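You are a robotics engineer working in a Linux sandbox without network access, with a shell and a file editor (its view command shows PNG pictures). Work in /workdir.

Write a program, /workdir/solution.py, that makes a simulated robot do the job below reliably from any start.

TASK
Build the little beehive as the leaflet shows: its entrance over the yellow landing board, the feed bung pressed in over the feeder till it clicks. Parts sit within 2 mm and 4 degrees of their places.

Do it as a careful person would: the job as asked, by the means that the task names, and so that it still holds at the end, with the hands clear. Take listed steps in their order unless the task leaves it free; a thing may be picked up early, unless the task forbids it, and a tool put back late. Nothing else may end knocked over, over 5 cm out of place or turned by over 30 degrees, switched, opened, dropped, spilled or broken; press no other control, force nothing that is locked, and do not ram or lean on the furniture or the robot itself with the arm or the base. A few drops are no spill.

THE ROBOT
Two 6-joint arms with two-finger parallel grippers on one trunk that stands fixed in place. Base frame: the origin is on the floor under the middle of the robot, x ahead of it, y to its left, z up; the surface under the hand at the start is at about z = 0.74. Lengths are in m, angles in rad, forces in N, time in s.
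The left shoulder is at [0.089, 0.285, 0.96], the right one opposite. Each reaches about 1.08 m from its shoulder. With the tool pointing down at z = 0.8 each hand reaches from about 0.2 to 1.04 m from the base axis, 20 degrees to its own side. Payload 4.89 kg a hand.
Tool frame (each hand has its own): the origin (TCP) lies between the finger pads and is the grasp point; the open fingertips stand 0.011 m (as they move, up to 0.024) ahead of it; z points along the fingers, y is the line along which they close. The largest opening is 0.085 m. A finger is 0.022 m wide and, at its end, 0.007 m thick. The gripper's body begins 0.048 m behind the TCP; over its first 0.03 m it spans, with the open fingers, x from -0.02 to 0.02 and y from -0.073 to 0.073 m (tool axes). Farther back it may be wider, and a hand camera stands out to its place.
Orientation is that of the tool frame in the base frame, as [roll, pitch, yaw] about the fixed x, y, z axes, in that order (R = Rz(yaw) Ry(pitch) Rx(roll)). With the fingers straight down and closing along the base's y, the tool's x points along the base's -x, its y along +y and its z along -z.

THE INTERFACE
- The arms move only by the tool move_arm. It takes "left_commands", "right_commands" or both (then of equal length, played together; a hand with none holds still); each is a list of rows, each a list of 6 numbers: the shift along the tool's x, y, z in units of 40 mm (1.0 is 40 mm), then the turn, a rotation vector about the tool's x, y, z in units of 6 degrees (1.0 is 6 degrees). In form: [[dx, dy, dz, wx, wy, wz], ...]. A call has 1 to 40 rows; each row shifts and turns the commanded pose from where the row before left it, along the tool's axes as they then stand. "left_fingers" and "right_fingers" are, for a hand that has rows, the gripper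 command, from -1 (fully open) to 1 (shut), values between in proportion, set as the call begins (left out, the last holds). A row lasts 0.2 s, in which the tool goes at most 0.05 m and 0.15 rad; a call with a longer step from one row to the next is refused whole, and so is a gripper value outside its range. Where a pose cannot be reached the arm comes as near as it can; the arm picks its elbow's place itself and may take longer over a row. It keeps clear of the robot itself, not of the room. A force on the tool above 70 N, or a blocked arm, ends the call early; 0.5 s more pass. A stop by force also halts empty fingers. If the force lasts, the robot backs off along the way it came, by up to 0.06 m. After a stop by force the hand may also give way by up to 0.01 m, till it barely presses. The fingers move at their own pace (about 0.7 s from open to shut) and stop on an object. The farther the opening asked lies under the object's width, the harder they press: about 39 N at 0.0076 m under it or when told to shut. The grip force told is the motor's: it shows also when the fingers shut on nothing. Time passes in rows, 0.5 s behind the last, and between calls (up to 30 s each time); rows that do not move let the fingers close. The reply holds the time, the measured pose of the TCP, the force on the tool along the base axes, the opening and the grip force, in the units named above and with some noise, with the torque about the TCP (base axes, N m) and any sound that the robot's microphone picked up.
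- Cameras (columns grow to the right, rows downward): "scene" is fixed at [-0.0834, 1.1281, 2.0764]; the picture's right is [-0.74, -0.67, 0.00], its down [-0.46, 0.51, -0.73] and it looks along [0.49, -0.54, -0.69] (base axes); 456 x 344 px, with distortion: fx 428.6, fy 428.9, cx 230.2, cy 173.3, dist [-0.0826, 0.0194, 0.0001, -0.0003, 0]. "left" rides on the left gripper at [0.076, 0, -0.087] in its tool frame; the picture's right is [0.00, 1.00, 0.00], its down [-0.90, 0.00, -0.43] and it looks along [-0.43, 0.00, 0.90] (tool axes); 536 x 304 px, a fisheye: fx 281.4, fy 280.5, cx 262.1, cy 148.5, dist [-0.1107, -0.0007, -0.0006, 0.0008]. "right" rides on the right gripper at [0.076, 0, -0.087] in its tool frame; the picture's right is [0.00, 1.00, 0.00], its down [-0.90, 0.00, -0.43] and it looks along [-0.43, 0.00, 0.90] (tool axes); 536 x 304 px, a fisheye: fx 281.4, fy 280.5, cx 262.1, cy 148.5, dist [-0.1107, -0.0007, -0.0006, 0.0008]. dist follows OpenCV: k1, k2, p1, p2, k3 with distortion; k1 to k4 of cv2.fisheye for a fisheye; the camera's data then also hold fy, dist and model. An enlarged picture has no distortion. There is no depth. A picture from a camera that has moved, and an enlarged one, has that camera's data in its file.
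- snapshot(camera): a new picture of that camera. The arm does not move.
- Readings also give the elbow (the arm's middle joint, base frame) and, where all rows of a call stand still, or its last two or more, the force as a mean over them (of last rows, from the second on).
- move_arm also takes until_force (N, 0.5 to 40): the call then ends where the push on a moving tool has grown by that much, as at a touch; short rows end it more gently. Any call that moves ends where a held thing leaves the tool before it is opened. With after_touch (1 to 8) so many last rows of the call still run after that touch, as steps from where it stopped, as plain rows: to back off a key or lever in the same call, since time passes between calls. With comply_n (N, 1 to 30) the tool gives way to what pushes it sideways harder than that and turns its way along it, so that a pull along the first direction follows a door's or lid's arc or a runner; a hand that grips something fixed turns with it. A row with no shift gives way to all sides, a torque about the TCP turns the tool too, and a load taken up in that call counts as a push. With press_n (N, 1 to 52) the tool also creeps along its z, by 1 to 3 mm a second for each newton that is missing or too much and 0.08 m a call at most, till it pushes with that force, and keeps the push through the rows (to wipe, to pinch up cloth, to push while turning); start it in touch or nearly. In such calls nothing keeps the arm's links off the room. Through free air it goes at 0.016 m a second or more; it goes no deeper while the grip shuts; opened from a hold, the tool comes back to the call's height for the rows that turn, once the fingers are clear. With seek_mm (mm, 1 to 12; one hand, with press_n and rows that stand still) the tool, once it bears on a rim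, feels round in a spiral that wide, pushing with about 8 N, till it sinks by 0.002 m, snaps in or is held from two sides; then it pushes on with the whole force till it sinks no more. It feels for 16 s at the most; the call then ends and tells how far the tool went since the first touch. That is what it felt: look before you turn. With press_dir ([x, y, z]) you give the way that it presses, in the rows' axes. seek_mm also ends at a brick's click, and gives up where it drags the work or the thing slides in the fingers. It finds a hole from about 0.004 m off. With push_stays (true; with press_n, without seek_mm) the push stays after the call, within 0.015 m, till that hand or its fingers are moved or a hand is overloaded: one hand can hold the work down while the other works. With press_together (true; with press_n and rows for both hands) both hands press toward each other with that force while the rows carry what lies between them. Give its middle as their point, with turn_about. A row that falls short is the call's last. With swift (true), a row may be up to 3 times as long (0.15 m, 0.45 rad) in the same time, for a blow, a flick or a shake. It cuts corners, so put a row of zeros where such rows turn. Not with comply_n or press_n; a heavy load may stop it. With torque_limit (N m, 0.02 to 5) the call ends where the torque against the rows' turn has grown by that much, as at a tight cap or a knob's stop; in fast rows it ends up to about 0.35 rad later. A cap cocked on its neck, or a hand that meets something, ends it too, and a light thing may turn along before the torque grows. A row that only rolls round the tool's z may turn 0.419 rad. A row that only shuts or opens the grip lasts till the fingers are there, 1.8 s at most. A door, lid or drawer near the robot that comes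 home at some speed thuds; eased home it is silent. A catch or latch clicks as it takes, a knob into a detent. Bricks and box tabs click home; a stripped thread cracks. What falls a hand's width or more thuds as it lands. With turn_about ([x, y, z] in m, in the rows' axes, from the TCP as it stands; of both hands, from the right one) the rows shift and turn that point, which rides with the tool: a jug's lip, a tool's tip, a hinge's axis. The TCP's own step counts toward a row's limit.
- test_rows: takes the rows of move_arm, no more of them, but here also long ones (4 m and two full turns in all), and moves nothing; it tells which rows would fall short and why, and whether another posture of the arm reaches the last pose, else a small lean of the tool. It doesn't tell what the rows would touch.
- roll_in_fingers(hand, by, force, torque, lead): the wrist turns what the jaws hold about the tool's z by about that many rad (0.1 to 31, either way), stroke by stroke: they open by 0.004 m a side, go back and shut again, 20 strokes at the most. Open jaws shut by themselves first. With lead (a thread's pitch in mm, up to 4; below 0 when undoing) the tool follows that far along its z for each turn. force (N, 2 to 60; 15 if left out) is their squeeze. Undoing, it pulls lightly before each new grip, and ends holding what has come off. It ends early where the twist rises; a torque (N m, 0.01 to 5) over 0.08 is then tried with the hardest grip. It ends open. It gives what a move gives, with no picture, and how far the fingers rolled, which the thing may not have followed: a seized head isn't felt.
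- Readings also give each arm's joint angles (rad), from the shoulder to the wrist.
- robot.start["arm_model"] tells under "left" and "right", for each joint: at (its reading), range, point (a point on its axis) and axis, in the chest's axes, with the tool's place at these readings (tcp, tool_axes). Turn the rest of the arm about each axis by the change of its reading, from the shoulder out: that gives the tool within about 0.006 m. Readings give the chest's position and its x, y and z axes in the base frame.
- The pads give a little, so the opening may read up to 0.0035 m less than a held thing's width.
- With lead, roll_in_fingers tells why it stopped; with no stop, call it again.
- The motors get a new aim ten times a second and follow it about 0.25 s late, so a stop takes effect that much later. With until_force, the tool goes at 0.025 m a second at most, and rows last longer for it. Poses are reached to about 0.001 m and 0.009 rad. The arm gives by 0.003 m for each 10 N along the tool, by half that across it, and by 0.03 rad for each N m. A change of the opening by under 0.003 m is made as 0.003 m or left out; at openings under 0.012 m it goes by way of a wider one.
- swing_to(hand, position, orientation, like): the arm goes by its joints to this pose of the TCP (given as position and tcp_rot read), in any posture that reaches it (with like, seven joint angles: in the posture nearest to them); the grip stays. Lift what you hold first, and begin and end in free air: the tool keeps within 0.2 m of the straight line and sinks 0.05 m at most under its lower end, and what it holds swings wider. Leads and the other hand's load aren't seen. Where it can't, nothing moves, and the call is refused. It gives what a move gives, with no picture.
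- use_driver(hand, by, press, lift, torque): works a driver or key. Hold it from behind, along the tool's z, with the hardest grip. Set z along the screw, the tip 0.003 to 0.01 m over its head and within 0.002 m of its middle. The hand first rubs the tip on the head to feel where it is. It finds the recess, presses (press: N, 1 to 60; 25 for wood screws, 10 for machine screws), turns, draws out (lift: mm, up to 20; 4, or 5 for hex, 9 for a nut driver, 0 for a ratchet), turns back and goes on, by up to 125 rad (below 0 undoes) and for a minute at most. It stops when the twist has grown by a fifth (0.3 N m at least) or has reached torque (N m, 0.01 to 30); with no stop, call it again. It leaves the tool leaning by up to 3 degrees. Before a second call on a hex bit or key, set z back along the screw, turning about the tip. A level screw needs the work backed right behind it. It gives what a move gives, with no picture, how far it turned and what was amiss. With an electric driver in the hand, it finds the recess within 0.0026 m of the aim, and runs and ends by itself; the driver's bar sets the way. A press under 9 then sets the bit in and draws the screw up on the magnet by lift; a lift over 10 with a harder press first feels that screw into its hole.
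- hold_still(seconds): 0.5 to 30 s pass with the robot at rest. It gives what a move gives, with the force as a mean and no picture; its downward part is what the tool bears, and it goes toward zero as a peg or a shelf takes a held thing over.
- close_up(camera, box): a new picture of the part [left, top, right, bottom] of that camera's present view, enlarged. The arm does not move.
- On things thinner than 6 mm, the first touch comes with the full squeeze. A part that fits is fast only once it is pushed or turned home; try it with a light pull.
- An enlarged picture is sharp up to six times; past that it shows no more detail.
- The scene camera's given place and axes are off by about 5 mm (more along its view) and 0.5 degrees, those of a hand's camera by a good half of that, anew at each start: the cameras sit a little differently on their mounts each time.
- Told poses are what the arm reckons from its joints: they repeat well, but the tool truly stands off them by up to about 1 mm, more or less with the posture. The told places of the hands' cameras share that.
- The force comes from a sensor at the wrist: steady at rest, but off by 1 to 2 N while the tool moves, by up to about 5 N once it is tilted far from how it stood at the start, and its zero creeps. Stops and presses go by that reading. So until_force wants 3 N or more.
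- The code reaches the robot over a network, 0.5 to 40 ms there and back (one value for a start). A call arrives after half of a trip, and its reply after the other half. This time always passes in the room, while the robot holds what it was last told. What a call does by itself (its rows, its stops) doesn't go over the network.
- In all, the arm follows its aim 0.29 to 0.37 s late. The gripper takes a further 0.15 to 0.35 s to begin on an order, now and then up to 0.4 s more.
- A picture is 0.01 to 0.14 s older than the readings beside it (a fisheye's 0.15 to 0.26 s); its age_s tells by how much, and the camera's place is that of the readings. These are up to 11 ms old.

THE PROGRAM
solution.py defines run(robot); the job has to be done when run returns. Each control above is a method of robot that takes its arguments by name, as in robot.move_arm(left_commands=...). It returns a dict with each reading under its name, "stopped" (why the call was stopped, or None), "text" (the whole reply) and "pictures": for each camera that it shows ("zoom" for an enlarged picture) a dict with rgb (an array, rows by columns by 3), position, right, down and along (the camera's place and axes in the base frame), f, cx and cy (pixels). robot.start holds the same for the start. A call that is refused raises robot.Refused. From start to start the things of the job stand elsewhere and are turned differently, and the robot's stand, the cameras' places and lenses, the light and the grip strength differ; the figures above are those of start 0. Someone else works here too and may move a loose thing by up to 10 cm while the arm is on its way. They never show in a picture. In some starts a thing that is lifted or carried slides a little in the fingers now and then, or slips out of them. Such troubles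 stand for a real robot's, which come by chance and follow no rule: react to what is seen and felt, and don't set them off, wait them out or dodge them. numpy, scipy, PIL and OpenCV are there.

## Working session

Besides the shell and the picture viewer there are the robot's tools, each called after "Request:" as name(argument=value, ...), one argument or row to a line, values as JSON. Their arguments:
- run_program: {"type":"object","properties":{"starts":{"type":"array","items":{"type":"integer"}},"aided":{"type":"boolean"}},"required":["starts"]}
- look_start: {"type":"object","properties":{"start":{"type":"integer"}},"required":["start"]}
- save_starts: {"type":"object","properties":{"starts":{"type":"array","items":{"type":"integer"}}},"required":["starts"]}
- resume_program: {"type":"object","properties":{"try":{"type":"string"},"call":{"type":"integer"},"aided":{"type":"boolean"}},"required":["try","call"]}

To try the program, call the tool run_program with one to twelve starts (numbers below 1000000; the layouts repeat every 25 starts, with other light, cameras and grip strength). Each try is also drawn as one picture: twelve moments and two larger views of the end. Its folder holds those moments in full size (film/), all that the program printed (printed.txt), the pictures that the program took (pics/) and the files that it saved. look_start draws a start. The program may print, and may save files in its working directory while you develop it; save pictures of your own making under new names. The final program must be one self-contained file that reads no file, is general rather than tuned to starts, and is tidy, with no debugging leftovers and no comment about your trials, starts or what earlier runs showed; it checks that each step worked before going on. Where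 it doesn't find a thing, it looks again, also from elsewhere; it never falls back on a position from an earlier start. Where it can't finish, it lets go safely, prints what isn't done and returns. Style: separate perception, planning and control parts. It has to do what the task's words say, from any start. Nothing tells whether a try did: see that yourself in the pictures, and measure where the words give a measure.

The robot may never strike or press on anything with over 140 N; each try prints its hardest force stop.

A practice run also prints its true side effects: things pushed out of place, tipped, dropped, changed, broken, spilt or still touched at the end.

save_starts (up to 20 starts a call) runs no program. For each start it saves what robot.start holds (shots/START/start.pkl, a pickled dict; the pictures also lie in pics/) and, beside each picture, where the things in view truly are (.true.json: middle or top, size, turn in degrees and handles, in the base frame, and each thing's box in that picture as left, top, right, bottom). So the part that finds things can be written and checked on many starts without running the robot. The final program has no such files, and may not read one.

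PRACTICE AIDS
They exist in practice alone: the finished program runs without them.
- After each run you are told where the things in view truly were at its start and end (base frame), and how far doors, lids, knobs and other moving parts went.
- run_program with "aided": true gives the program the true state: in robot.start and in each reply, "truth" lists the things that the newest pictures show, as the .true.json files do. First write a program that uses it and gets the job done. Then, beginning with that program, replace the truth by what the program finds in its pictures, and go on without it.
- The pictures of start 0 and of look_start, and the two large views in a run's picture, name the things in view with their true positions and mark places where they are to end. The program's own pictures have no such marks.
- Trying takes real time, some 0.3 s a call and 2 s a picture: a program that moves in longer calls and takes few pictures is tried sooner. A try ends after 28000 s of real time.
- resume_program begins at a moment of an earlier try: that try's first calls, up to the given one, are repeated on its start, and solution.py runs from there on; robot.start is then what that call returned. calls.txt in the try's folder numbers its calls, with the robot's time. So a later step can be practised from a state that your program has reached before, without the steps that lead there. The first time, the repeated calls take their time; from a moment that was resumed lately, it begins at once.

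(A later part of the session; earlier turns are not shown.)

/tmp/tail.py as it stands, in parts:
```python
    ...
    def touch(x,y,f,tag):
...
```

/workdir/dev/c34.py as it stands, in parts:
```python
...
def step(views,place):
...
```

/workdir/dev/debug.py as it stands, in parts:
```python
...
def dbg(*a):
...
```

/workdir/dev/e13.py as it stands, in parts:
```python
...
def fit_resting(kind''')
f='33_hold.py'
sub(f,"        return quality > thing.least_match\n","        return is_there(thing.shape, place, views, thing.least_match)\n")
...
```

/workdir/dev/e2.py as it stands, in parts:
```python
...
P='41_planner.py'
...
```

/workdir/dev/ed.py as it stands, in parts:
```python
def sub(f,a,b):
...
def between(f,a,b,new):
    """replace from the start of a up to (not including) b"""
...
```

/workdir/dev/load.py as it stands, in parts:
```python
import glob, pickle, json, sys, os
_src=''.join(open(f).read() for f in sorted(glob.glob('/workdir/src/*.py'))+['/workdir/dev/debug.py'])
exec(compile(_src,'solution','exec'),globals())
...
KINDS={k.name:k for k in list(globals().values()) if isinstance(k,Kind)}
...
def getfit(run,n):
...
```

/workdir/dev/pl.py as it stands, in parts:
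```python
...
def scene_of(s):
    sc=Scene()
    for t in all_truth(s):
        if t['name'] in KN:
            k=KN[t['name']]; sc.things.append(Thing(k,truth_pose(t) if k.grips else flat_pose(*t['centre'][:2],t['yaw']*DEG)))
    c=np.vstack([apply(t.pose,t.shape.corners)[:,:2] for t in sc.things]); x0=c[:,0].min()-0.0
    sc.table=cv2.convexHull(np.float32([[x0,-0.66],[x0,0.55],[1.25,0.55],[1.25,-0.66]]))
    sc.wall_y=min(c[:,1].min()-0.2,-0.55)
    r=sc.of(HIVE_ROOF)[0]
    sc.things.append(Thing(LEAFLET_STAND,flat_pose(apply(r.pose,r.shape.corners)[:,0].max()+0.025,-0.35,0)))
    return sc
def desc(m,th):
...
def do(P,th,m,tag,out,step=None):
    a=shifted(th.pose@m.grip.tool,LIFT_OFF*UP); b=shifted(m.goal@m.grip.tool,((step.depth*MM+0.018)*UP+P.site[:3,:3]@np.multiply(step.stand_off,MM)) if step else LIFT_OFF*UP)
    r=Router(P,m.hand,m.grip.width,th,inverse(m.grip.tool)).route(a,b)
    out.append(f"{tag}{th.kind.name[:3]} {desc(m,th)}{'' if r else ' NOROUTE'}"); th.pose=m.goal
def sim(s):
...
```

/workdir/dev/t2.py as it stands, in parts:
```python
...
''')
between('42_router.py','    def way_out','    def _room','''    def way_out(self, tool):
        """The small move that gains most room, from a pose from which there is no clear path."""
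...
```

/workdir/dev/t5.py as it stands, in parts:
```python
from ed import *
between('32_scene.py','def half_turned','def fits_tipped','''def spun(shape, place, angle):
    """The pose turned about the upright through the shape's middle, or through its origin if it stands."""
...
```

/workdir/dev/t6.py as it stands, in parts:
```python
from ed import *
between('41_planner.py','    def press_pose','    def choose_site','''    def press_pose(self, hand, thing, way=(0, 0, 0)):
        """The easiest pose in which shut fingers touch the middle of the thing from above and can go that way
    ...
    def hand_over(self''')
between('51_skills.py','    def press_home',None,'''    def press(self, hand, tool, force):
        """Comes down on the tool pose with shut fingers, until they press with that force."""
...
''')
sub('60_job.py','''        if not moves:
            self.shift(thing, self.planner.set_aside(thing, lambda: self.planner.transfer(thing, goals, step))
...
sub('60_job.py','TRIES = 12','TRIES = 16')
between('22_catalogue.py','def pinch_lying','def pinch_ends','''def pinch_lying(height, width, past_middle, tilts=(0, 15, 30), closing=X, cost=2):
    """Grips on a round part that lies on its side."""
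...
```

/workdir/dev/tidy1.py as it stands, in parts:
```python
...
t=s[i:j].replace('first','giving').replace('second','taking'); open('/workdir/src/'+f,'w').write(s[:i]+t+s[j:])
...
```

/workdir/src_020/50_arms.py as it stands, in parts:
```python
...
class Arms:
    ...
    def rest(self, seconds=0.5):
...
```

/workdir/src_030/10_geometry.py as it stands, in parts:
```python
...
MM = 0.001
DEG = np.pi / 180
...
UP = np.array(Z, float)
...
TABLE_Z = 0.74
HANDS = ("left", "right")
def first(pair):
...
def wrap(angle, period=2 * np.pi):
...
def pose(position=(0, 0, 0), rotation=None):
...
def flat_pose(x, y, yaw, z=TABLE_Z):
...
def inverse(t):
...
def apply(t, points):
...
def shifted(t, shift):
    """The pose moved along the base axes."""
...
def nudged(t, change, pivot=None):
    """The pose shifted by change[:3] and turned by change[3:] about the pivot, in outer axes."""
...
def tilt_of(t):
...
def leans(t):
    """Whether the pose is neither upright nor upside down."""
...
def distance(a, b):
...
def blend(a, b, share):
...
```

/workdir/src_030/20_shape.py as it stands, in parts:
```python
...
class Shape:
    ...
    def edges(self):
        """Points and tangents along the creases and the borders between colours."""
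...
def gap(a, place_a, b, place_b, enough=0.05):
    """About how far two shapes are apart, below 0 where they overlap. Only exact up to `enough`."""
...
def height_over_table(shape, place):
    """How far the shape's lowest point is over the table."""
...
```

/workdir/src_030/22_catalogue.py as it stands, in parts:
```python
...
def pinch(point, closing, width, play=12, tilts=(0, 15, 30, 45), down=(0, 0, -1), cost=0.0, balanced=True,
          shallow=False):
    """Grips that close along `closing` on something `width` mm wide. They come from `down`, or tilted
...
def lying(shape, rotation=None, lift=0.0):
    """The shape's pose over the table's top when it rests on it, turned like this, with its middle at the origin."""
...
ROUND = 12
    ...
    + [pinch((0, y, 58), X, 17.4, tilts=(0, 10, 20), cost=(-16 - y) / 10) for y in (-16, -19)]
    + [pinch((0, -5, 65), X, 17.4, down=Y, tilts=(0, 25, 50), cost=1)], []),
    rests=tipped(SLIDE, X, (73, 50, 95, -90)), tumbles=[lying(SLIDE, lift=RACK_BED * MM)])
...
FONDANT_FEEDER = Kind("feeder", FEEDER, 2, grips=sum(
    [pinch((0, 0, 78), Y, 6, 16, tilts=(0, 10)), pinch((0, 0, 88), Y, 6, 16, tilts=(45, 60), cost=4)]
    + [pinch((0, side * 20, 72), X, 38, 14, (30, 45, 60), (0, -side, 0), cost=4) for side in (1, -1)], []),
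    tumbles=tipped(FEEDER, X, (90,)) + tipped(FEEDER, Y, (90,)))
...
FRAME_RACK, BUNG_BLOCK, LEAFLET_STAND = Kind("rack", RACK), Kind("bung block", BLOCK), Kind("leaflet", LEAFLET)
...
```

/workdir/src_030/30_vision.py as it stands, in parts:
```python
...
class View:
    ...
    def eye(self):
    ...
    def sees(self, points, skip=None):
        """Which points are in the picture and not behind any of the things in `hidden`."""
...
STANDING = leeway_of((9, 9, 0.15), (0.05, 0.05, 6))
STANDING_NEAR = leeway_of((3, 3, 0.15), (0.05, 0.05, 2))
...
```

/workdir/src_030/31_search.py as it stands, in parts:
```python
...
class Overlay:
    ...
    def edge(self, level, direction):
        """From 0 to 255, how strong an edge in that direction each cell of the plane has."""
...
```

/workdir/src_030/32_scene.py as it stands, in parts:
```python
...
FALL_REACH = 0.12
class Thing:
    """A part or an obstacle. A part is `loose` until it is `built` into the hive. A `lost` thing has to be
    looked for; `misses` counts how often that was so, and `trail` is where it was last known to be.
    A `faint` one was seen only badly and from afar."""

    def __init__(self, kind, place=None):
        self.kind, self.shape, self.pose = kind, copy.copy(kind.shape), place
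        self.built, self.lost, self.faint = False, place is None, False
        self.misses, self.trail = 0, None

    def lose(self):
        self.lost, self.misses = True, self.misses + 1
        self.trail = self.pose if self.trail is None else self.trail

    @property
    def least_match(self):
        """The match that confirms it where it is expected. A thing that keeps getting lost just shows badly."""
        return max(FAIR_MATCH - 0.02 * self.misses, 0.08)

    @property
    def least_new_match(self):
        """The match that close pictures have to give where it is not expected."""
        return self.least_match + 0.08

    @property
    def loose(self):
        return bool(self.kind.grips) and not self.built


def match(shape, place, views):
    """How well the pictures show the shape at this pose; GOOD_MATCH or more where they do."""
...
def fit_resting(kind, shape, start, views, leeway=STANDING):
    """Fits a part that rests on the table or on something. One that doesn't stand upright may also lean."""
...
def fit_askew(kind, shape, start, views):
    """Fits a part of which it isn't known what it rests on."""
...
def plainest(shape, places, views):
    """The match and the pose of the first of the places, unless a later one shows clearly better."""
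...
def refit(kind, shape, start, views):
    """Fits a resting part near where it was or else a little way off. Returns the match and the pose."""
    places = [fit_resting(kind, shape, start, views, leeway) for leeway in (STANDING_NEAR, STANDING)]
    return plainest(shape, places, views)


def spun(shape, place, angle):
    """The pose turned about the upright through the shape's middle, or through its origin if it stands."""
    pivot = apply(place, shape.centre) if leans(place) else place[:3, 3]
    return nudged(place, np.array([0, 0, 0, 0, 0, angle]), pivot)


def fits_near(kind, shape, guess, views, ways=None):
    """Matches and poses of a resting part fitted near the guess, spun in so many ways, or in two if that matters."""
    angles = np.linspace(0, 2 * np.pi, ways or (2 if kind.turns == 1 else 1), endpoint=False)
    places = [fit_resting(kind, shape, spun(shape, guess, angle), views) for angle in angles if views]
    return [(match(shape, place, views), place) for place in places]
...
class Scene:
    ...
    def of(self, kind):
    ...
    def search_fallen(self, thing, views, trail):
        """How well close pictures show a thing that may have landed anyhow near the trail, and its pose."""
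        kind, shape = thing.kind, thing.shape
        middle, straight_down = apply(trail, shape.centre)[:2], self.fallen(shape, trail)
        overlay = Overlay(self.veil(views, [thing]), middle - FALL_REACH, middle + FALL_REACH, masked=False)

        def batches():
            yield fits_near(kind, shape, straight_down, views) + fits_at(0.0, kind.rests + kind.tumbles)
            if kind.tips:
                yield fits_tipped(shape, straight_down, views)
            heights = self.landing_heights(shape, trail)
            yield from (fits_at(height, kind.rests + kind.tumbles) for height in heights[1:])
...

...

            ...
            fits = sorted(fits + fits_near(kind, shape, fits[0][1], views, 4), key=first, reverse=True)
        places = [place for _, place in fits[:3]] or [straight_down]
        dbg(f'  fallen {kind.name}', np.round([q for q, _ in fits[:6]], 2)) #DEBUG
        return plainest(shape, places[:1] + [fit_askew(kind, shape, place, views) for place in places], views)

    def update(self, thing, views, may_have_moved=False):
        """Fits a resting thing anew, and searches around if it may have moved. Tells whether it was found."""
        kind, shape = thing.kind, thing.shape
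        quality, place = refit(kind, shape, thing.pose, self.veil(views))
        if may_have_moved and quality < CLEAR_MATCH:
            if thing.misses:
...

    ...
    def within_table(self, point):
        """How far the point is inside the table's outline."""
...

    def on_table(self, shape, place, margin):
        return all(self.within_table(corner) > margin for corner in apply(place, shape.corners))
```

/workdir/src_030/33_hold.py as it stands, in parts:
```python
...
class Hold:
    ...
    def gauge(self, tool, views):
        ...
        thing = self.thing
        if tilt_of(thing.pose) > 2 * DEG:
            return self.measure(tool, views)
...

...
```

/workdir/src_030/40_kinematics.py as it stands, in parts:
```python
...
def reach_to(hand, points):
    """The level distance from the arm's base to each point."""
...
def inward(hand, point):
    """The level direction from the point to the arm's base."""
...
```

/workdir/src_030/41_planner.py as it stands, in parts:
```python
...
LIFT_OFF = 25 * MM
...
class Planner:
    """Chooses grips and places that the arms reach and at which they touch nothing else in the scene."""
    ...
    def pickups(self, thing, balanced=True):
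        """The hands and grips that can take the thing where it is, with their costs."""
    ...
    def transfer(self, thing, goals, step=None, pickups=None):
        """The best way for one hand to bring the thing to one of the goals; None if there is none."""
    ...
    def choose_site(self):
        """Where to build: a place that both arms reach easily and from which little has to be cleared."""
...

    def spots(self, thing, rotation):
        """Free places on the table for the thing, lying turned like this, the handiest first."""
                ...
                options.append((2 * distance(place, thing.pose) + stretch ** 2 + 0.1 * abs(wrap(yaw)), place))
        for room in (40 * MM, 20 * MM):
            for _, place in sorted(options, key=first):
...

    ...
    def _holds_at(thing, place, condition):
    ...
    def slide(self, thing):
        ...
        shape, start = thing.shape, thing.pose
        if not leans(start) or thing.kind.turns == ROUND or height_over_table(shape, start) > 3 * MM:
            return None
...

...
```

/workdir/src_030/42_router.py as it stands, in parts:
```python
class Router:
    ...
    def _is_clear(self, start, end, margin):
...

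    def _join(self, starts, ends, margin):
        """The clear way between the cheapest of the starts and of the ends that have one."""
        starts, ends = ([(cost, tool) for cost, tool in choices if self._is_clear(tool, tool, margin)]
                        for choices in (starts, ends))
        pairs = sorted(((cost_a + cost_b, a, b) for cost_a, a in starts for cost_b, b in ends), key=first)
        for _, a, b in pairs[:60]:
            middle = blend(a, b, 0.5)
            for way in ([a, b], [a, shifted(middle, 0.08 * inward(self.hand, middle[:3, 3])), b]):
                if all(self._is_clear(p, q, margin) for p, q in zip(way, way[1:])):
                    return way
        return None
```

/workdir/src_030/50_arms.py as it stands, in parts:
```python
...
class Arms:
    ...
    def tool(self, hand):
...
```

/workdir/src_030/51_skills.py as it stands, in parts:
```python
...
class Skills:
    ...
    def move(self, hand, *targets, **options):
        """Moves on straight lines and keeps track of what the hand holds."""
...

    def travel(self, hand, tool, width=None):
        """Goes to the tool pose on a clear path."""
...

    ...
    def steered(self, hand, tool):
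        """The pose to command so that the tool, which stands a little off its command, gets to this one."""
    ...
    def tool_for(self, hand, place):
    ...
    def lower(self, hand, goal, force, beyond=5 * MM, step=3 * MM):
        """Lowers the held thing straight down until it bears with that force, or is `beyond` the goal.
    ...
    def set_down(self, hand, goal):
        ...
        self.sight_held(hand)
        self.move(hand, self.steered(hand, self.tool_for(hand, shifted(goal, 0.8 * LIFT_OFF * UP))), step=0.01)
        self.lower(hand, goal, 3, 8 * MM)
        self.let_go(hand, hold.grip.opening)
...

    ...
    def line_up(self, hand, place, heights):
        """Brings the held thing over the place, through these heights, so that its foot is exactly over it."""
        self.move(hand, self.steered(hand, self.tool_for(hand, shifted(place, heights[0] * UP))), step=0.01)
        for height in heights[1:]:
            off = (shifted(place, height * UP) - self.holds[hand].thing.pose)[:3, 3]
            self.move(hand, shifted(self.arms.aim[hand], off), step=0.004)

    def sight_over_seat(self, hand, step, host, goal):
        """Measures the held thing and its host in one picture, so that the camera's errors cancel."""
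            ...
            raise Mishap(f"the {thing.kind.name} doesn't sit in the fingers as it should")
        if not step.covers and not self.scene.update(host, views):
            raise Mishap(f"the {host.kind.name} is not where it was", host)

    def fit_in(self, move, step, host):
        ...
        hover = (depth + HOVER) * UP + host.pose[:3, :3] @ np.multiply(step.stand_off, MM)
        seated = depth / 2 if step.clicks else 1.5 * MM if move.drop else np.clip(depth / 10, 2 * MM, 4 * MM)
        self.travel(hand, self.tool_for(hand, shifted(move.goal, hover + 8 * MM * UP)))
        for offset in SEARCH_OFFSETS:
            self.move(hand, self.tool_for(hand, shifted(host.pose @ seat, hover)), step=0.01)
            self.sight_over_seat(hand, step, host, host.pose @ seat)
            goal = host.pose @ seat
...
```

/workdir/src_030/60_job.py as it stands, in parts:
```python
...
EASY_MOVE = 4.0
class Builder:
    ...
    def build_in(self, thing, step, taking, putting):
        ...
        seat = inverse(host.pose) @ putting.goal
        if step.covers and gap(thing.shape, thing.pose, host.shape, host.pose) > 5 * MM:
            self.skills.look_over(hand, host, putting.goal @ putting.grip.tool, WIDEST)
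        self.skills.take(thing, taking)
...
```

View /tmp/a.png

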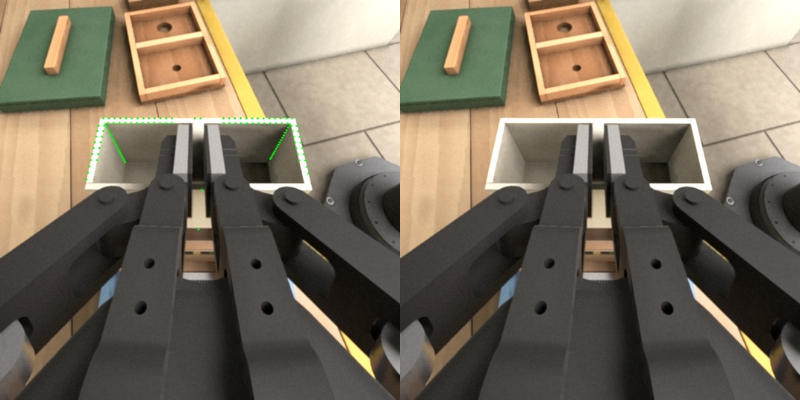

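```bash
cd /workdir/dev; cat > x1.py <<'E'
from ed import *
# --- scene
sub('32_scene.py','''    looked for; `misses` counts how often that was so, and `trail` is where it was last known to be.
    A `faint` one was seen only badly and from afar."""
''','''    looked for; `misses` counts how often that was so, `trail` is where it was last known to be, and `seat` where
    it was being taken. A `faint` one was seen only badly and from afar."""
''')
sub('32_scene.py','self.misses, self.trail = 0, None','self.misses, self.trail, self.seat = 0, None, None')
sub('32_scene.py','''    places = [fit_resting(kind, shape, start, views, leeway) for leeway in (STANDING_NEAR, STANDING)]
    return plainest(shape, places, views)
''','''    places = [fit_resting(kind, shape, start, views, leeway) for leeway in (STANDING_NEAR, STANDING)]
    if kind.tips:
        places += [fit_resting(kind, shape, start @ pose([0, along, 0]), views) for along in (-0.018, 0.018)]
    return plainest(shape, places, views)


def settled(shape, place):
    """The pose made level and put on the table, if it is all but that already."""
    upright = place[:3, 2] * np.sign(place[2, 2])
    if upright[2] < np.cos(2.5 * DEG) or abs(height_over_table(shape, place)) > 4 * MM:
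        return place
    level = nudged(place, np.r_[0, 0, 0, np.cross(upright, UP)], apply(place, shape.centre))
    return shifted(level, -height_over_table(shape, level) * UP)
''')
between('32_scene.py','''        places = [place for _, place in fits[:3]] or [straight_down]
''','''    def update(self''','''        places = [place for _, place in fits[:3]] or [straight_down]
        places = places[:1] + [fit_askew(kind, shape, place, views) for place in places]
        if thing.seat is not None and np.linalg.norm(apply(thing.seat, shape.centre)[:2] - middle) < FALL_REACH:
            places.insert(0, fit_resting(kind, shape, thing.seat, views, STANDING_NEAR))
        dbg(f'  fallen {kind.name}', np.round([q for q, _ in fits[:6]], 2), np.round([match(shape, p, views) for p in places], 2)) #DEBUG
        quality, place = plainest(shape, places, views)
        return quality, settled(shape, place)

''')
sub('32_scene.py','''    def on_table(self, shape, place, margin):''','''    def exposure(self, point):
        """From 0 to 1, how likely a thing dropped over the point is to end up off the table."""
        return np.clip(1 - self.within_table(point) / FALL_REACH, 0, 1)

    def on_table(self, shape, place, margin):''')
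# --- hold
sub('33_hold.py','if tilt_of(thing.pose) > 2 * DEG:','if tilt_of(thing.pose) > (10 if thing.kind.tips else 2) * DEG:')
# --- router
between('42_router.py','''    def _join(self, starts, ends, margin):''',None,'''    def _join(self, starts, ends, margin):
        """The cheapest clear way from one of the starts to one of the ends, straight or bent towards the arm.
        A load is kept away from the table's edge."""
        starts, ends = ([(cost, tool) for cost, tool in choices if self._is_clear(tool, tool, margin)]
                        for choices in (starts, ends))
        ways = []
        for (cost_a, a), (cost_b, b) in itertools.product(starts, ends):
            middle = blend(a, b, 0.5)
            for way in ([a, b], [a, shifted(middle, 0.08 * inward(self.hand, middle[:3, 3])), b]):
                risk = max(self.planner.scene.exposure(tool[:3, 3]) for tool in way) if self.load else 0
                ways.append((cost_a + cost_b + (0.5 * risk + 0.1 * (len(way) - 2) if self.load else 0), way))
        return next((way for _, way in sorted(ways, key=first)[:120]
                     if all(self._is_clear(p, q, margin) for p, q in zip(way, way[1:]))), None)


''')
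sub('42_router.py','''                risk = max(self.planner.scene.exposure(tool[:3, 3]) for tool in way) if self.load else 0
                ways.append((cost_a + cost_b + (0.5 * risk + 0.1 * (len(way) - 2) if self.load else 0), way))
''','''                risk = sum(0.05 + 0.5 * self.planner.scene.exposure(tool[:3, 3]) for tool in way) if self.load else 0
                ways.append((cost_a + cost_b + risk, way))
''')
# --- planner
between('41_planner.py','''    def spots(self, thing, rotation):''','''        for room in (40 * MM, 20 * MM):''','''    def hurdle(self, thing, point):
        """The height of the highest thing that stands on the straight way from the thing to the point."""
        way, highest = np.linspace(thing.pose[:2, 3], point, 12)[2:], 0.0
        for other in self.scene.known:
            middle = apply(other.pose, other.shape.centre)
            if other is not thing and np.linalg.norm(way - middle[:2], axis=1).min() < other.shape.radius:
                highest = max(highest, 2 * (middle[2] - TABLE_Z))
        return highest

    def spots(self, thing, rotation):
        """Free places on the table for the thing, lying turned like this, the handiest and safest first."""
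        options, level = [], lying(thing.shape, rotation)
        for point in itertools.product(np.arange(0.62, 0.96, 0.025), np.arange(-0.6, 0.61, 0.025)):
            risk = 6 * self.hurdle(thing, point) + self.scene.exposure(point)
            for yaw in np.arange(0, 2 * np.pi / (1 if leans(level) else thing.kind.turns) - 1e-6, np.pi / 4):
                place = flat_pose(*point, yaw) @ level
                stretch = max(0, min(reach_to(hand, place[:3, 3]) for hand in HANDS) - 0.8) / 0.05
                options.append((risk + 2 * distance(place, thing.pose) + stretch ** 2 + 0.1 * abs(wrap(yaw)), place))
''')
sub('41_planner.py','''        if not leans(start) or thing.kind.turns == ROUND or height_over_table(shape, start) > 3 * MM:''','''        if not leans(start) or height_over_table(shape, start) > 3 * MM:''')
# --- catalogue
sub('22_catalogue.py','''    + [pinch((0, -5, 65), X, 17.4, down=Y, tilts=(0, 25, 50), cost=1)], []),''','''    + [pinch((0, -5, 65), X, 17.4, down=Y, tilts=(0, 25, 50), cost=1), pinch((0, 0, 62), X, 54, cost=6)], []),''')
# --- skills
sub('51_skills.py','''        if not step.covers and not self.scene.update(host, views):
''','''        shows = views[0].sees(apply(host.pose, host.shape.edges[0]), skip=host.shape).mean() > 0.2
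        dbg(f'    host shows {views[0].sees(apply(host.pose, host.shape.edges[0]), skip=host.shape).mean():.2f}') #DEBUG
        if shows and not step.covers and not self.scene.update(host, views):
''')
sub('51_skills.py','''        seated = depth / 2 if step.clicks else 1.5 * MM if move.drop else np.clip(depth / 10, 2 * MM, 4 * MM)
''','''        doubt = 4 * MM if self.holds[hand].gauged else 10 * MM
        seated = depth / 2 if step.clicks else 1.5 * MM if move.drop else np.clip(depth / 10, 2 * MM, doubt)
''')
sub('51_skills.py','''        self.move(hand, self.steered(hand, self.tool_for(hand, shifted(place, heights[0] * UP))), step=0.01)
        for height in heights[1:]:
            off = (shifted(place, height * UP) - self.holds[hand].thing.pose)[:3, 3]
            self.move(hand, shifted(self.arms.aim[hand], off), step=0.004)
''','''        self.ease(hand, self.steered(hand, self.tool_for(hand, shifted(place, heights[0] * UP))))
        for height in heights[1:]:
            off = (shifted(place, height * UP) - self.holds[hand].thing.pose)[:3, 3]
            self.ease(hand, shifted(self.arms.aim[hand], off))
''')
sub('51_skills.py','''            self.move(hand, self.tool_for(hand, shifted(host.pose @ seat, hover)), step=0.01)
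''','''            self.ease(hand, self.tool_for(hand, shifted(host.pose @ seat, hover)))
''')
sub('51_skills.py','''        self.move(hand, self.steered(hand, self.tool_for(hand, shifted(goal, 0.8 * LIFT_OFF * UP))), step=0.01)
''','''        self.ease(hand, self.steered(hand, self.tool_for(hand, shifted(goal, 0.8 * LIFT_OFF * UP))))
''')
sub('51_skills.py','''    def travel(self, hand, tool, width=None):''','''    def ease(self, hand, tool):
        """Goes a short way close to other things, and no farther than to a touch."""
        self.move(hand, tool, step=0.005, until_force=15)

    def travel(self, hand, tool, width=None):''')
# --- job
sub('60_job.py','''        if step.covers and gap(thing.shape, thing.pose, host.shape, host.pose) > 5 * MM:
''','''        thing.seat, hides_host = putting.goal, step.covers or putting.grip.cost > EASY_MOVE
        if hides_host and gap(thing.shape, thing.pose, host.shape, host.pose) > 5 * MM:
''')
E
python3 x1.py && cd .. && ./build.sh && cd dev && export OMP_NUM_THREADS=1 && python3 - <<'E'
from load import *
for k in KINDS.values():
    if k.grips: print(k.name, sorted({round(g.cost,1) for g in k.grips if g.balanced}))
import re
# visible share of the host in recorded runs
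for run in ('030_start79','030_start80','030_start82','031_start92'):
    log=open(f'../runs/{run}/log.txt').read(); o=[]
    for n in re.findall(r'#\d+ held[^\n]*\n  #(\d+) update (?:body|floor|crown)',log):
        v,kind,before,after=getfit(run,int(n)); o.append(f"{kind.name[0]}{v.sees(apply(before,kind.shape.edges[0])).mean():.2f}")
    print(run,*o)
E
```

```text
floor [0.0, 1.1]
mesh screen [0.0, 0.5, 1.3]
body [0.0, 0.5, 0.6, 1.1, 1.3, 1.9, 2.6, 3.2]
entrance slide [0.0, 0.1, 0.3, 0.5, 0.6, 0.7, 0.8, 1.0, 1.1, 1.2, 1.3, 1.5, 1.6, 1.7, 1.8, 1.9, 2.0, 2.1, 2.2, 2.3, 2.4, 2.5, 2.6, 2.9, 3.0, 3.1, 4.2, 6.0, 6.5, 7.3, 8.6]
division board [0.0, 0.5, 1.3, 2.0, 2.5, 4.3, 5.6, 7.3]
feeder [0.0, 0.3, 5.3, 6.6, 8.3]
wax frame [0.0, 0.4, 0.5, 0.7, 0.9, 1.2, 1.3, 1.8, 2.1, 3.0, 3.5, 4.0, 4.3, 4.5, 5.3, 5.6, 7.3]
crown board [0.0, 0.5, 1.3]
feed bung [0.0, 0.5, 1.3, 2.0, 2.5, 3.3, 4.0, 4.5, 4.6, 5.3, 6.3]
cell plug [0.0, 0.5, 1.3, 2.0, 2.5, 3.3, 4.0, 4.5, 4.6, 5.3, 6.3]
roof [0.0, 0.5, 1.3, 2.6]
030_start79 f0.31 b0.39 b0.61 b0.11 b0.46 b0.42 b0.36 c0.13 c0.36
030_start80 f0.31 f0.30 b0.40 b0.59 b0.11 b0.44 b0.41 b0.34 b0.34 c0.20 c0.33
030_start82 f0.31 b0.29 b0.57 b0.11 b0.46 b0.46 b0.33 c0.20 c0.17
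031_start92 f0.31 b0.30 b0.61 b0.00 b0.00 b0.00 b0.00 b0.00 b0.00 b0.00 b0.00
```

```bash
cd /workdir/dev; cat > x2.py <<'E'
from ed import *
sub('51_skills.py','''skip=host.shape).mean() > 0.2
        dbg(f'    host shows {views[0].sees(apply(host.pose, host.shape.edges[0]), skip=host.shape).mean():.2f}') #DEBUG
''','''skip=host.shape).mean() > 0.04
''')
sub('51_skills.py','''        """Goes a short way close to other things, and no farther than to a touch."""
        self.move(hand, tool, step=0.005, until_force=15)
''','''        """Goes a short way close to other things, and no farther than to a touch. Tells whether it got there."""
        return not self.move(hand, tool, step=0.005, until_force=12)
''')
between('51_skills.py','''        self.ease(hand, self.steered(hand, self.tool_for(hand, shifted(place, heights[0] * UP))))
''','''    def sight_over_seat''','''        is_free = self.ease(hand, self.steered(hand, self.tool_for(hand, shifted(place, heights[0] * UP))))
        for height in heights[1:]:
            off = (shifted(place, height * UP) - self.holds[hand].thing.pose)[:3, 3]
            is_free = is_free and self.ease(hand, shifted(self.arms.aim[hand], off))

''')
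sub('51_skills.py','''        self.ease(hand, self.steered(hand, self.tool_for(hand, shifted(goal, 0.8 * LIFT_OFF * UP))))
        self.lower(hand, goal, 3, 8 * MM)
''','''        if self.ease(hand, self.steered(hand, self.tool_for(hand, shifted(goal, 0.8 * LIFT_OFF * UP)))):
            self.lower(hand, goal, 3, 8 * MM)
''')
E
python3 x2.py && cd .. && ./build.sh && awk 'length>120 && !/#DEBUG/' src/*.py; cd dev; export OMP_NUM_THREADS=1
python3 - <<'E'
s=open('pl.py').read()
s=s.replace("""    out.append(f"{tag}{th.kind.name[:3]} {desc(m,th)}{'' if r else ' NOROUTE'}"); th.pose=m.goal""",
"""    ex=f" h{max(height_over_table(th.shape,t@inverse(m.grip.tool)) for t in r)/MM:.0f} e{min(P.scene.within_table(t[:3,3]) for t in r)/MM:.0f}" if r else ' NOROUTE'
    out.append(f"{tag}{th.kind.name[:3]} {desc(m,th)}{ex}"); th.pose=m.goal""")
s=s.replace("x0=c[:,0].min()-0.0","x0=sc.of(BUNG_BLOCK)[0].pose[0,3]-0.11 if sc.of(BUNG_BLOCK) else 0.585; x0=min(0.635 if x0>0.61 else 0.585,c[:,0].min())")
open('pl.py','w').write(s)
E
(timeout 400 python3 pl.py 12 15 19 > /tmp/pl_a.txt 2>&1 &) ; timeout 400 python3 pl.py 20 17 0; sleep 10; cat /tmp/pl_a.txt
```

```text
20 | 40s | site [ 0.7  -0.04] 0 | aside mes r0:0.1 h45 e53[ 0.82 -0.57] | flo r10:1.6 h25 e119 | mes r0:0.7 h58 e85 | bod l0:0.3 h188 e120 | over l17:2.8 | ent r50:0.5 h200 e70 | div l0:0.3 h143 e114 | fee r0:0.6 h162 e111 | wax l0:2.8d8 h162 e103 | wax l0:1.7 h162 e94 | wax l0:3.7d12 h217 e58 | cro r0:0.3 h162 e87 | fee r0:1.2 h195 e158 | PRESS ok | cel r0:1.3 h195 e73 | roo r0:0.4 h318 e120
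17 | 46s | site [0.7  0.04] -90 | aside fee l0:0.7 h45 e41[0.62 0.25] | flo r0:0.0 h25 e79 | mes l0:0.5 h45 e81 | drag(4.1) l30:2.3 120 | bod l15:0.8 h148 e60 | over l2:2.0 | ent r42:0.4 h197 e25 | div l0:0.1 h143 e121 | fee l0:0.6 h162 e41 | wax l0:2.6d8 h162 e121 | wax l0:1.5 h162 e121 | wax l0:3.5d12 h187 e121 | cro r0:0.0 h187 e111 | fee r0:1.3 h195 e32 | PRESS ok | cel r0:1.3 h225 e14 | roo r0:0.0 h175 e121
0 | 53s | site [0.7  0.08] -90 | aside fee r60:7.1 h45 e52[ 0.72 -0.52] | flo l10:2.0 h25 e73 | mes r0:0.8 h58 e115 | bod l0:0.4 h58 e160 | over l17:2.0 | ent r50:0.6 h200 e19 | div l0:0.0 h143 e100 | stage fee r60:7.5 h25 e135 | fee r0:0.6 h162 e115 | wax l0:2.5d8 h162 e109 | wax l0:1.4 h162 e106 | wax l0:3.4d12 h187 e103 | cro l0:0.0 h175 e108 | fee r0:1.3 h195 e115 | PRESS ok | cel r0:1.4 h260 e26 | roo r0:0.0 h175 e115
12 | 40s | site [0.72 0.04] 90 | aside mes r30:2.3 h100 e45[ 0.77 -0.5 ] | aside fee r60:9.6 h45 e84[ 0.87 -0.52] | flo l10:2.1 h25 e43 | mes r30:3.4 h113 e85 | bod l0:0.7 h148 e146 | over l17:3.1 | ent r45:2.1 h203 e38 | div l0:0.0 h143 e85 | stage fee r60:10.0 h25 e146 | fee r60:12.3 h187 e85 | wax l0:2.5d8 h162 e85 | wax l0:1.4 h143 e85 | wax l0:3.4d12 h143 e85 | cro r0:1.0 h162 e85 | fee r0:1.4 h225 e85 | PRESS ok | cel r0:1.3 h195 e25 | roo r15:0.9 h175 e85
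15 | 54s | site [0.74 0.04] 0 | aside fee l0:0.0 h135 e35[0.67 0.45] | flo r0:1.0 h70 e107 | mes l0:0.7 h45 e62 | bod l15:1.0 h148 e100 | over l40:2.0 | ent r50:0.3 h200 e38 | div l0:0.3 h143 e143 | fee l0:0.3 h162 e35 | wax l0:2.8d8 h143 e115 | wax l0:1.6 h143 e79 | wax l0:3.6d12 h143 e43 | cro r0:0.3 h217 e88 | fee r15:1.8 h195 e17 | PRESS ok | cel r0:1.3 h195 e61 | roo r0:0.3 h318 e105
19 | 51s | site [0.74 0.  ] 0 | aside mes r0:0.6 h45 e80[ 0.87 -0.5 ] | aside fee l0:0.6 h135 e60[0.77 0.43] | flo r0:0.9 h25 e107 | mes r0:0.8 h70 e79 | drag(None) l30:2.3 140 | bod l15:2.1 h238 e178 | over l17:2.2 | ent r50:0.8 h200 e38 | div l0:0.3 h143 e100 | fee l10:0.3 h162 e125 | wax l0:2.8d8 h143 e100 | wax l0:1.7 h143 e79 | wax l0:3.7d12 h143 e43 | cro r0:0.3 h162 e89 | fee r0:1.6 h195 e88 | PRESS ok | cel r0:2.6 h195 e61 | roo r15:0.5 h318 e100
```

```bash
cd /workdir/dev; export OMP_NUM_THREADS=1; sed -i "s#glob.glob('/workdir/src/\*.py')#glob.glob('/workdir/'+os.environ.get('SRC','src')+'/*.py')#" load.py
(SRC=src_030 timeout 400 python3 pl.py 12 15 > /tmp/pl_a.txt 2>&1 &) ; cat > w2.py <<'E'
from pl import *
sc=scene_of(0); P=Planner(sc); P.site=P.choose_site(); th=sc.of(FONDANT_FEEDER)[0]; print(sc.wall_y,th.pose[:2,3])
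pk=P.pickups(th); print([(round(c,1),h) for c,h,g in pk]); t0=time.time()
seen={}
for i,sp in enumerate(itertools.islice(P.spots(th,np.eye(3)),400)):
    m=P.transfer(th,[sp],pickups=pk); k=tuple(sp[:2,3].round(3)); seen.setdefault(k,[i]).append(m and round(m.cost,1))
print(time.time()-t0)
for k,v in list(seen.items())[::4]: print(*k,v)
E
python3 w2.py; sleep 40; cat /tmp/pl_a.txt
```

```text
-0.6351361309963949 [0.682 0.034]
[(np.float64(0.0), 'left'), (np.float64(0.0), 'left'), (np.float64(0.0), 'right'), (np.float64(0.0), 'right'), (np.float64(0.3), 'left'), (np.float64(0.3), 'left'), (np.float64(0.3), 'right'), (np.float64(0.3), 'right'), (np.float64(0.3), 'left'), (np.float64(0.3), 'left'), (np.float64(0.3), 'right'), (np.float64(0.3), 'right'), (np.float64(5.7), 'right'), (np.float64(5.7), 'left'), (np.float64(6.2), 'left'), (np.float64(6.3), 'right'), (np.float64(6.8), 'right'), (np.float64(6.8), 'left'), (np.float64(7.2), 'left'), (np.float64(7.2), 'right'), (np.float64(7.2), 'left'), (np.float64(7.2), 'left'), (np.float64(7.2), 'right'), (np.float64(7.2), 'right'), (np.float64(8.4), 'right'), (np.float64(8.4), 'left'), (np.float64(8.7), 'left'), (np.float64(8.7), 'right'), (np.float64(9.4), 'left'), (np.float64(9.4), 'right'), (np.float64(9.4), 'right')]
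21.632524251937866
0.72 -0.525 [0, np.float64(7.1), np.float64(6.2), np.float64(0.3), None, np.float64(7.1), np.float64(6.2), np.float64(0.3), None]
0.82 -0.475 [4, np.float64(0.3), np.float64(0.2), np.float64(0.1), np.float64(0.3), np.float64(0.2), np.float64(0.0), np.float64(0.1)]
0.82 -0.5 [11, np.float64(7.7), np.float64(0.5), np.float64(0.3), np.float64(0.4), np.float64(7.7), np.float64(0.5), np.float64(0.3), np.float64(0.4)]
0.745 -0.5 [16, np.float64(0.3), np.float64(0.4), np.float64(0.3), np.float64(0.4)]
0.745 -0.55 [23, np.float64(7.1), np.float64(6.2), None, None, np.float64(7.1), np.float64(6.2), None, None]
0.845 -0.525 [27, np.float64(7.7), np.float64(7.2), None, None, np.float64(7.7), np.float64(7.2), None, None]
0.67 -0.475 [57, np.float64(0.2), np.float64(0.2), np.float64(0.0)]
0.67 -0.525 [63, np.float64(7.1), np.float64(6.2), np.float64(0.3), None, np.float64(7.1), np.float64(6.2), np.float64(0.3), None]
0.67 -0.575 [88, np.float64(7.1), np.float64(6.1), None, None, np.float64(7.1), np.float64(6.1), None, None]
0.645 -0.475 [93, np.float64(0.3), np.float64(0.3)]
0.87 -0.55 [102, np.float64(7.7), np.float64(6.2), None, None, np.float64(7.7), np.float64(6.2), None, None]
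0.645 -0.55 [121, np.float64(7.1), np.float64(7.1)]
0.62 -0.5 [138, np.float64(0.6), np.float64(0.6)]
0.67 -0.6 [147, None, None]
0.62 -0.575 [151, np.float64(7.1)]
0.845 -0.6 [157, None]
0.87 -0.5 [162, np.float64(7.7), np.float64(0.6), np.float64(0.3), np.float64(0.4)]
0.895 -0.5 [176, np.float64(7.7), np.float64(1.3), np.float64(0.3), np.float64(0.4)]
0.92 -0.475 [191, np.float64(0.5)]
0.92 -0.575 [195, np.float64(7.1), np.float64(6.2)]
0.795 0.275 [200, np.float64(0.3)]
0.845 0.325 [205, np.float64(0.2)]
0.87 0.275 [216, np.float64(0.0)]
0.745 -0.475 [232, np.float64(0.0), np.float64(0.1)]
0.795 -0.45 [282, np.float64(0.1)]
0.645 -0.425 [312, np.float64(0.3)]
12 | 45s | site [0.72 0.04] 90 | aside mes r30:2.3 h100 e-9[ 0.72 -0.5 ] | aside fee r10:0.8 h45 e90[ 0.87 -0.47] | flo l10:2.1 h25 e43 | mes r30:4.1 h100 e11 | bod l0:0.7 h148 e146 | over l17:3.1 | ent r45:2.1 h203 e38 | div l0:0.0 h187 e39 | fee r10:1.0 h217 e85 | wax l0:2.5d8 h162 e85 | wax l0:1.4 h162 e34 | wax l0:3.4d12 h143 e85 | cro r0:1.0 h162 e85 | fee r0:1.4 h225 e70 | PRESS ok | cel r0:1.3 h195 e-20 | roo r15:0.9 h175 e85
```

```bash
cd /workdir/dev; cat > x3.py <<'E'
from ed import *
between('41_planner.py','''            for spot in itertools.islice(self.spots(thing, rest[:3, :3]), 150):''','''    def way_down''','''            spots = itertools.islice(self.spots(thing, rest[:3, :3]), 200)
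            moves = filter(None, (self.transfer(thing, [spot], pickups=pickups) for spot in spots))
            useful = (move for move in moves if self._holds_at(thing, move.goal, then or (lambda: self.pickups(thing))))
            best = min(itertools.islice(useful, 10), key=lambda move: round(move.cost), default=None)
            if best:
                return best
        return None

''')
E
python3 x3.py; export OMP_NUM_THREADS=1; cat /tmp/pl_a.txt | tail -1; (timeout 400 python3 pl.py 12 15 3 7 > /tmp/pl_a.txt 2>&1 &) ; timeout 400 python3 pl.py 0 5 9 13; sleep 10; cat /tmp/pl_a.txt
```

```text
12 | 45s | site [0.72 0.04] 90 | aside mes r30:2.3 h100 e-9[ 0.72 -0.5 ] | aside fee r10:0.8 h45 e90[ 0.87 -0.47] | flo l10:2.1 h25 e43 | mes r30:4.1 h100 e11 | bod l0:0.7 h148 e146 | over l17:3.1 | ent r45:2.1 h203 e38 | div l0:0.0 h187 e39 | fee r10:1.0 h217 e85 | wax l0:2.5d8 h162 e85 | wax l0:1.4 h162 e34 | wax l0:3.4d12 h143 e85 | cro r0:1.0 h162 e85 | fee r0:1.4 h225 e70 | PRESS ok | cel r0:1.3 h195 e-20 | roo r15:0.9 h175 e85
0 | 70s | site [0.7  0.08] -90 | aside fee r0:0.3 h45 e97[ 0.82 -0.47] | flo l10:2.0 h25 e73 | mes r0:0.8 h58 e115 | bod l0:0.4 h58 e160 | over l17:2.0 | ent r50:0.6 h200 e19 | div l0:0.0 h143 e100 | fee r0:0.6 h162 e115 | wax l0:2.5d8 h162 e109 | wax l0:1.4 h162 e106 | wax l0:3.4d12 h187 e103 | cro l0:0.0 h175 e108 | fee r0:1.3 h195 e115 | PRESS ok | cel r0:1.4 h260 e26 | roo r0:0.0 h175 e115
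5 | 42s | site [0.68 0.04] 90 | aside fee l0:0.2 h135 e81[0.85 0.35] | flo r0:0.1 h25 e53 | mes l0:0.5 h45 e85 | bod l0:0.5 h148 e156 | over l13:3.6 | ent r35:1.1 h194 e75 | div l0:0.0 h143 e95 | fee l0:0.6 h162 e95 | wax l0:2.5d8 h162 e95 | wax l0:1.4 h143 e95 | wax l0:3.4d12 h143 e95 | cro r0:0.9 h252 e95 | fee r0:1.3 h225 e25 | PRESS ok | cel r0:1.2 h195 e81 | roo r0:0.1 h318 e95 | bung block
9 | 60s | site [0.7  0.04] 0 | aside mes r0:0.3 h70 e104[ 0.82 -0.52] | aside fee r10:0.4 h45 e76[ 0.67 -0.55] | flo l0:0.4 h25 e117 | mes r0:0.5 h70 e89 | bod l0:0.7 h58 e115 | over l17:2.0 | ent r50:0.6 h200 e66 | div l0:0.2 h143 e104 | fee r10:0.8 h187 e87 | wax l0:2.7d8 h162 e125 | wax l0:1.6 h162 e89 | wax l0:3.6d12 h143 e53 | cro r0:0.3 h162 e89 | fee r0:1.3 h195 e124 | PRESS ok | cel r0:1.2 h195 e71 | roo r0:0.3 h175 e115
13 | 41s | site [0.7 0. ] 0 | aside mes r0:0.2 h45 e97[ 0.85 -0.52] | flo r10:1.2 h25 e114 | mes r0:0.8 h58 e89 | bod l0:1.2 h135 e206 | over l17:1.8 | ent r50:0.5 h200 e66 | div l0:0.3 h143 e153 | fee l0:2.0 h217 e180 | wax l0:2.8d8 h162 e125 | wax l0:1.7 h162 e89 | wax l0:3.7d12 h143 e53 | cro r0:0.3 h162 e98 | fee r0:1.3 h195 e151 | PRESS ok | cel r0:1.4 h195 e71 | roo r0:0.3 h175 e115
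12 | 59s | site [0.72 0.04] 90 | aside mes r15:1.2 h45 e45[ 0.87 -0.47] | aside fee r10:0.8 h70 e85[ 0.72 -0.47] | flo l10:2.1 h25 e43 | mes r15:1.4 h58 e85 | bod l0:0.7 h148 e146 | over l17:3.1 | ent r45:2.1 h203 e38 | div l0:0.0 h143 e85 | fee r10:1.0 h187 e85 | wax l0:2.5d8 h162 e85 | wax l0:1.4 h143 e85 | wax l0:3.4d12 h143 e85 | cro r0:1.0 h162 e85 | fee r0:1.4 h225 e85 | PRESS ok | cel r0:1.3 h195 e25 | roo r15:0.9 h175 e85
15 | 60s | site [0.74 0.04] 0 | aside fee l0:0.0 h135 e35[0.67 0.45] | flo r0:1.0 h70 e107 | mes l0:0.7 h45 e62 | bod l15:1.0 h148 e100 | over l40:2.0 | ent r50:0.3 h200 e38 | div l0:0.3 h143 e143 | fee l0:0.3 h162 e35 | wax l0:2.8d8 h143 e115 | wax l0:1.6 h143 e79 | wax l0:3.6d12 h143 e43 | cro r0:0.3 h217 e88 | fee r15:1.8 h195 e17 | PRESS ok | cel r0:1.3 h195 e61 | roo r0:0.3 h318 e105
3 | 61s | site [ 0.7  -0.04] 0 | aside mes r0:0.1 h45 e110[ 0.85 -0.55] | aside fee l0:0.0 h135 e75[0.87 0.38] | flo l0:0.3 h45 e117 | mes r0:0.7 h58 e89 | bod l0:2.5 h58 e206 | over l2:3.0 | ent r42:0.7 h197 e66 | div l0:0.3 h217 e134 | fee l10:0.3 h187 e175 | wax l0:2.8d8 h162 e125 | wax l0:1.7 h162 e89 | wax l0:3.7d12 h187 e53 | cro r0:0.3 h162 e121 | fee r0:1.3 h195 e156 | PRESS ok | cel r0:1.3 h195 e71 | roo r0:0.3 h175 e115
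7 | 41s | site [ 0.74 -0.02] -150 | aside mes r0:0.4 h45 e89[ 0.7  -0.55] | flo r0:1.6 h135 e132 | mes r0:0.6 h58 e110 | bod l15:0.8 h135 e120 | over l17:1.8 | ent r50:0.5 h200 e88 | div l0:0.3 h143 e122 | fee l0:0.5 h175 e54 | wax l0:2.8d8 h162 e146 | wax l0:1.7 h143 e178 | wax l0:3.7d12 h143 e209 | cro r0:0.2 h162 e110 | fee r0:1.3 h225 e103 | PRESS ok | cel r0:1.3 h195 e193 | roo r0:0.2 h175 e155
```

```bash
cd /workdir/dev; cat > x4.py <<'E'
from ed import *
between('42_router.py','''    def _join(self, starts, ends, margin):''',None,'''    def _join(self, starts, ends, margin):
        """The cheapest clear way from one of the starts to one of the ends: straight, bent towards the arm
        or arched. A load is kept away from the table's edge."""
        starts, ends = ([(cost, tool) for cost, tool in choices if self._is_clear(tool, tool, margin)]
                        for choices in (starts, ends))
        ways = []
        for (cost_a, a), (cost_b, b) in itertools.product(starts, ends):
            middle = blend(a, b, 0.5)
            bends = 0.08 * inward(self.hand, middle[:3, 3]), abs(b - middle)[2, 3] * UP
            for way in [[a, b]] + [[a, shifted(middle, bend), b] for bend in bends]:
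                risk = sum(0.1 + 0.5 * self.planner.scene.exposure(tool[:3, 3]) for tool in way) if self.load else 0
                ways.append((cost_a + cost_b + risk, way))
        return next((way for _, way in sorted(ways, key=first)[:150]
                     if all(self._is_clear(p, q, margin) for p, q in zip(way, way[1:]))), None)


''')
E
python3 x4.py; export OMP_NUM_THREADS=1; (timeout 400 python3 pl.py 15 > /tmp/pl_a.txt 2>&1 &) ; timeout 400 python3 pl.py 5; sleep 25; cat /tmp/pl_a.txt; cat ff.py; tail -3 ../runs/031_start88/calls.txt; awk '$0~/ 7(1[6-9]|2[0-2])\./' ../runs/031_start88/calls.txt | cut -c1-150
```

```text
5 | 41s | site [0.68 0.04] 90 | aside fee l0:0.2 h135 e81[0.85 0.35] | flo r0:0.1 h25 e53 | mes l0:0.5 h45 e85 | bod l0:0.5 h148 e156 | over l13:3.6 | ent r35:1.1 h194 e75 | div l0:0.0 h143 e95 | fee l0:0.6 h162 e95 | wax l0:2.5d8 h162 e95 | wax l0:1.4 h143 e95 | wax l0:3.4d12 h143 e95 | cro r0:0.9 h252 e95 | fee r0:1.3 h225 e25 | PRESS ok | cel r0:1.2 h195 e81 | roo r0:0.1 h188 e95 | bung block
15 | 58s | site [0.74 0.04] 0 | aside fee l0:0.0 h135 e35[0.67 0.45] | flo r0:1.0 h70 e107 | mes l0:0.7 h45 e62 | bod l15:1.0 h148 e100 | over l40:2.0 | ent r50:0.3 h200 e38 | div l0:0.3 h143 e143 | fee l0:0.3 h162 e35 | wax l0:2.8d8 h143 e115 | wax l0:1.6 h143 e79 | wax l0:3.6d12 h143 e43 | cro r0:0.3 h217 e88 | fee r15:1.8 h195 e17 | PRESS ok | cel r0:1.3 h195 e61 | roo r0:0.3 h168 e105
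from load import *
import load,time
def case(run,n):
    vs,kind,before,after,d=getviews(run,n)
    sc=Scene()
    for b,l,h,p in d['hidden'][1:]:
        k=[k for k in KINDS.values() if k.shape.low.shape==l.shape and np.allclose(k.shape.low,l)]
        sc.things.append(Thing(k[0],p))
    th=Thing(kind,before); th.lose(); sc.things.append(th)
    for v in vs: v.hidden[0]=(hand_shape(v.opening,False),v.tool)
    return vs,sc,th,d
if __name__=='__main__':
    ims=[]
    for a in sys.argv[1:]:
        run,n=a.split(':'); n=int(n)
        vs,sc,th,d=case(run,n); t0=time.time()
        q,place=sc.search_fallen(th,vs,th.pose if 'fallen' in d['tag'] else shifted(th.pose,0.005*UP))
        load._D['truth']=d['truth']; print(a,th.kind.name,f'q{q:.2f} h{height_over_table(th.shape,place)/MM:.0f} tilt {tilt_of(place)/DEG:.0f}',load._true_error(th,place,np.eye(3)),f'{time.time()-t0:.0f}s',flush=True)
        for v in vs[:3]: ims.append(overlay(v,[(th.shape,place)],1))
    tile(ims,3)
891 1755.5 s move_arm
892 1756.5 s move_arm
893 1760.0 s move_arm
394 717.0 s move_arm
395 718.0 s move_arm
396 719.7 s move_arm
397 721.1 s move_arm
```

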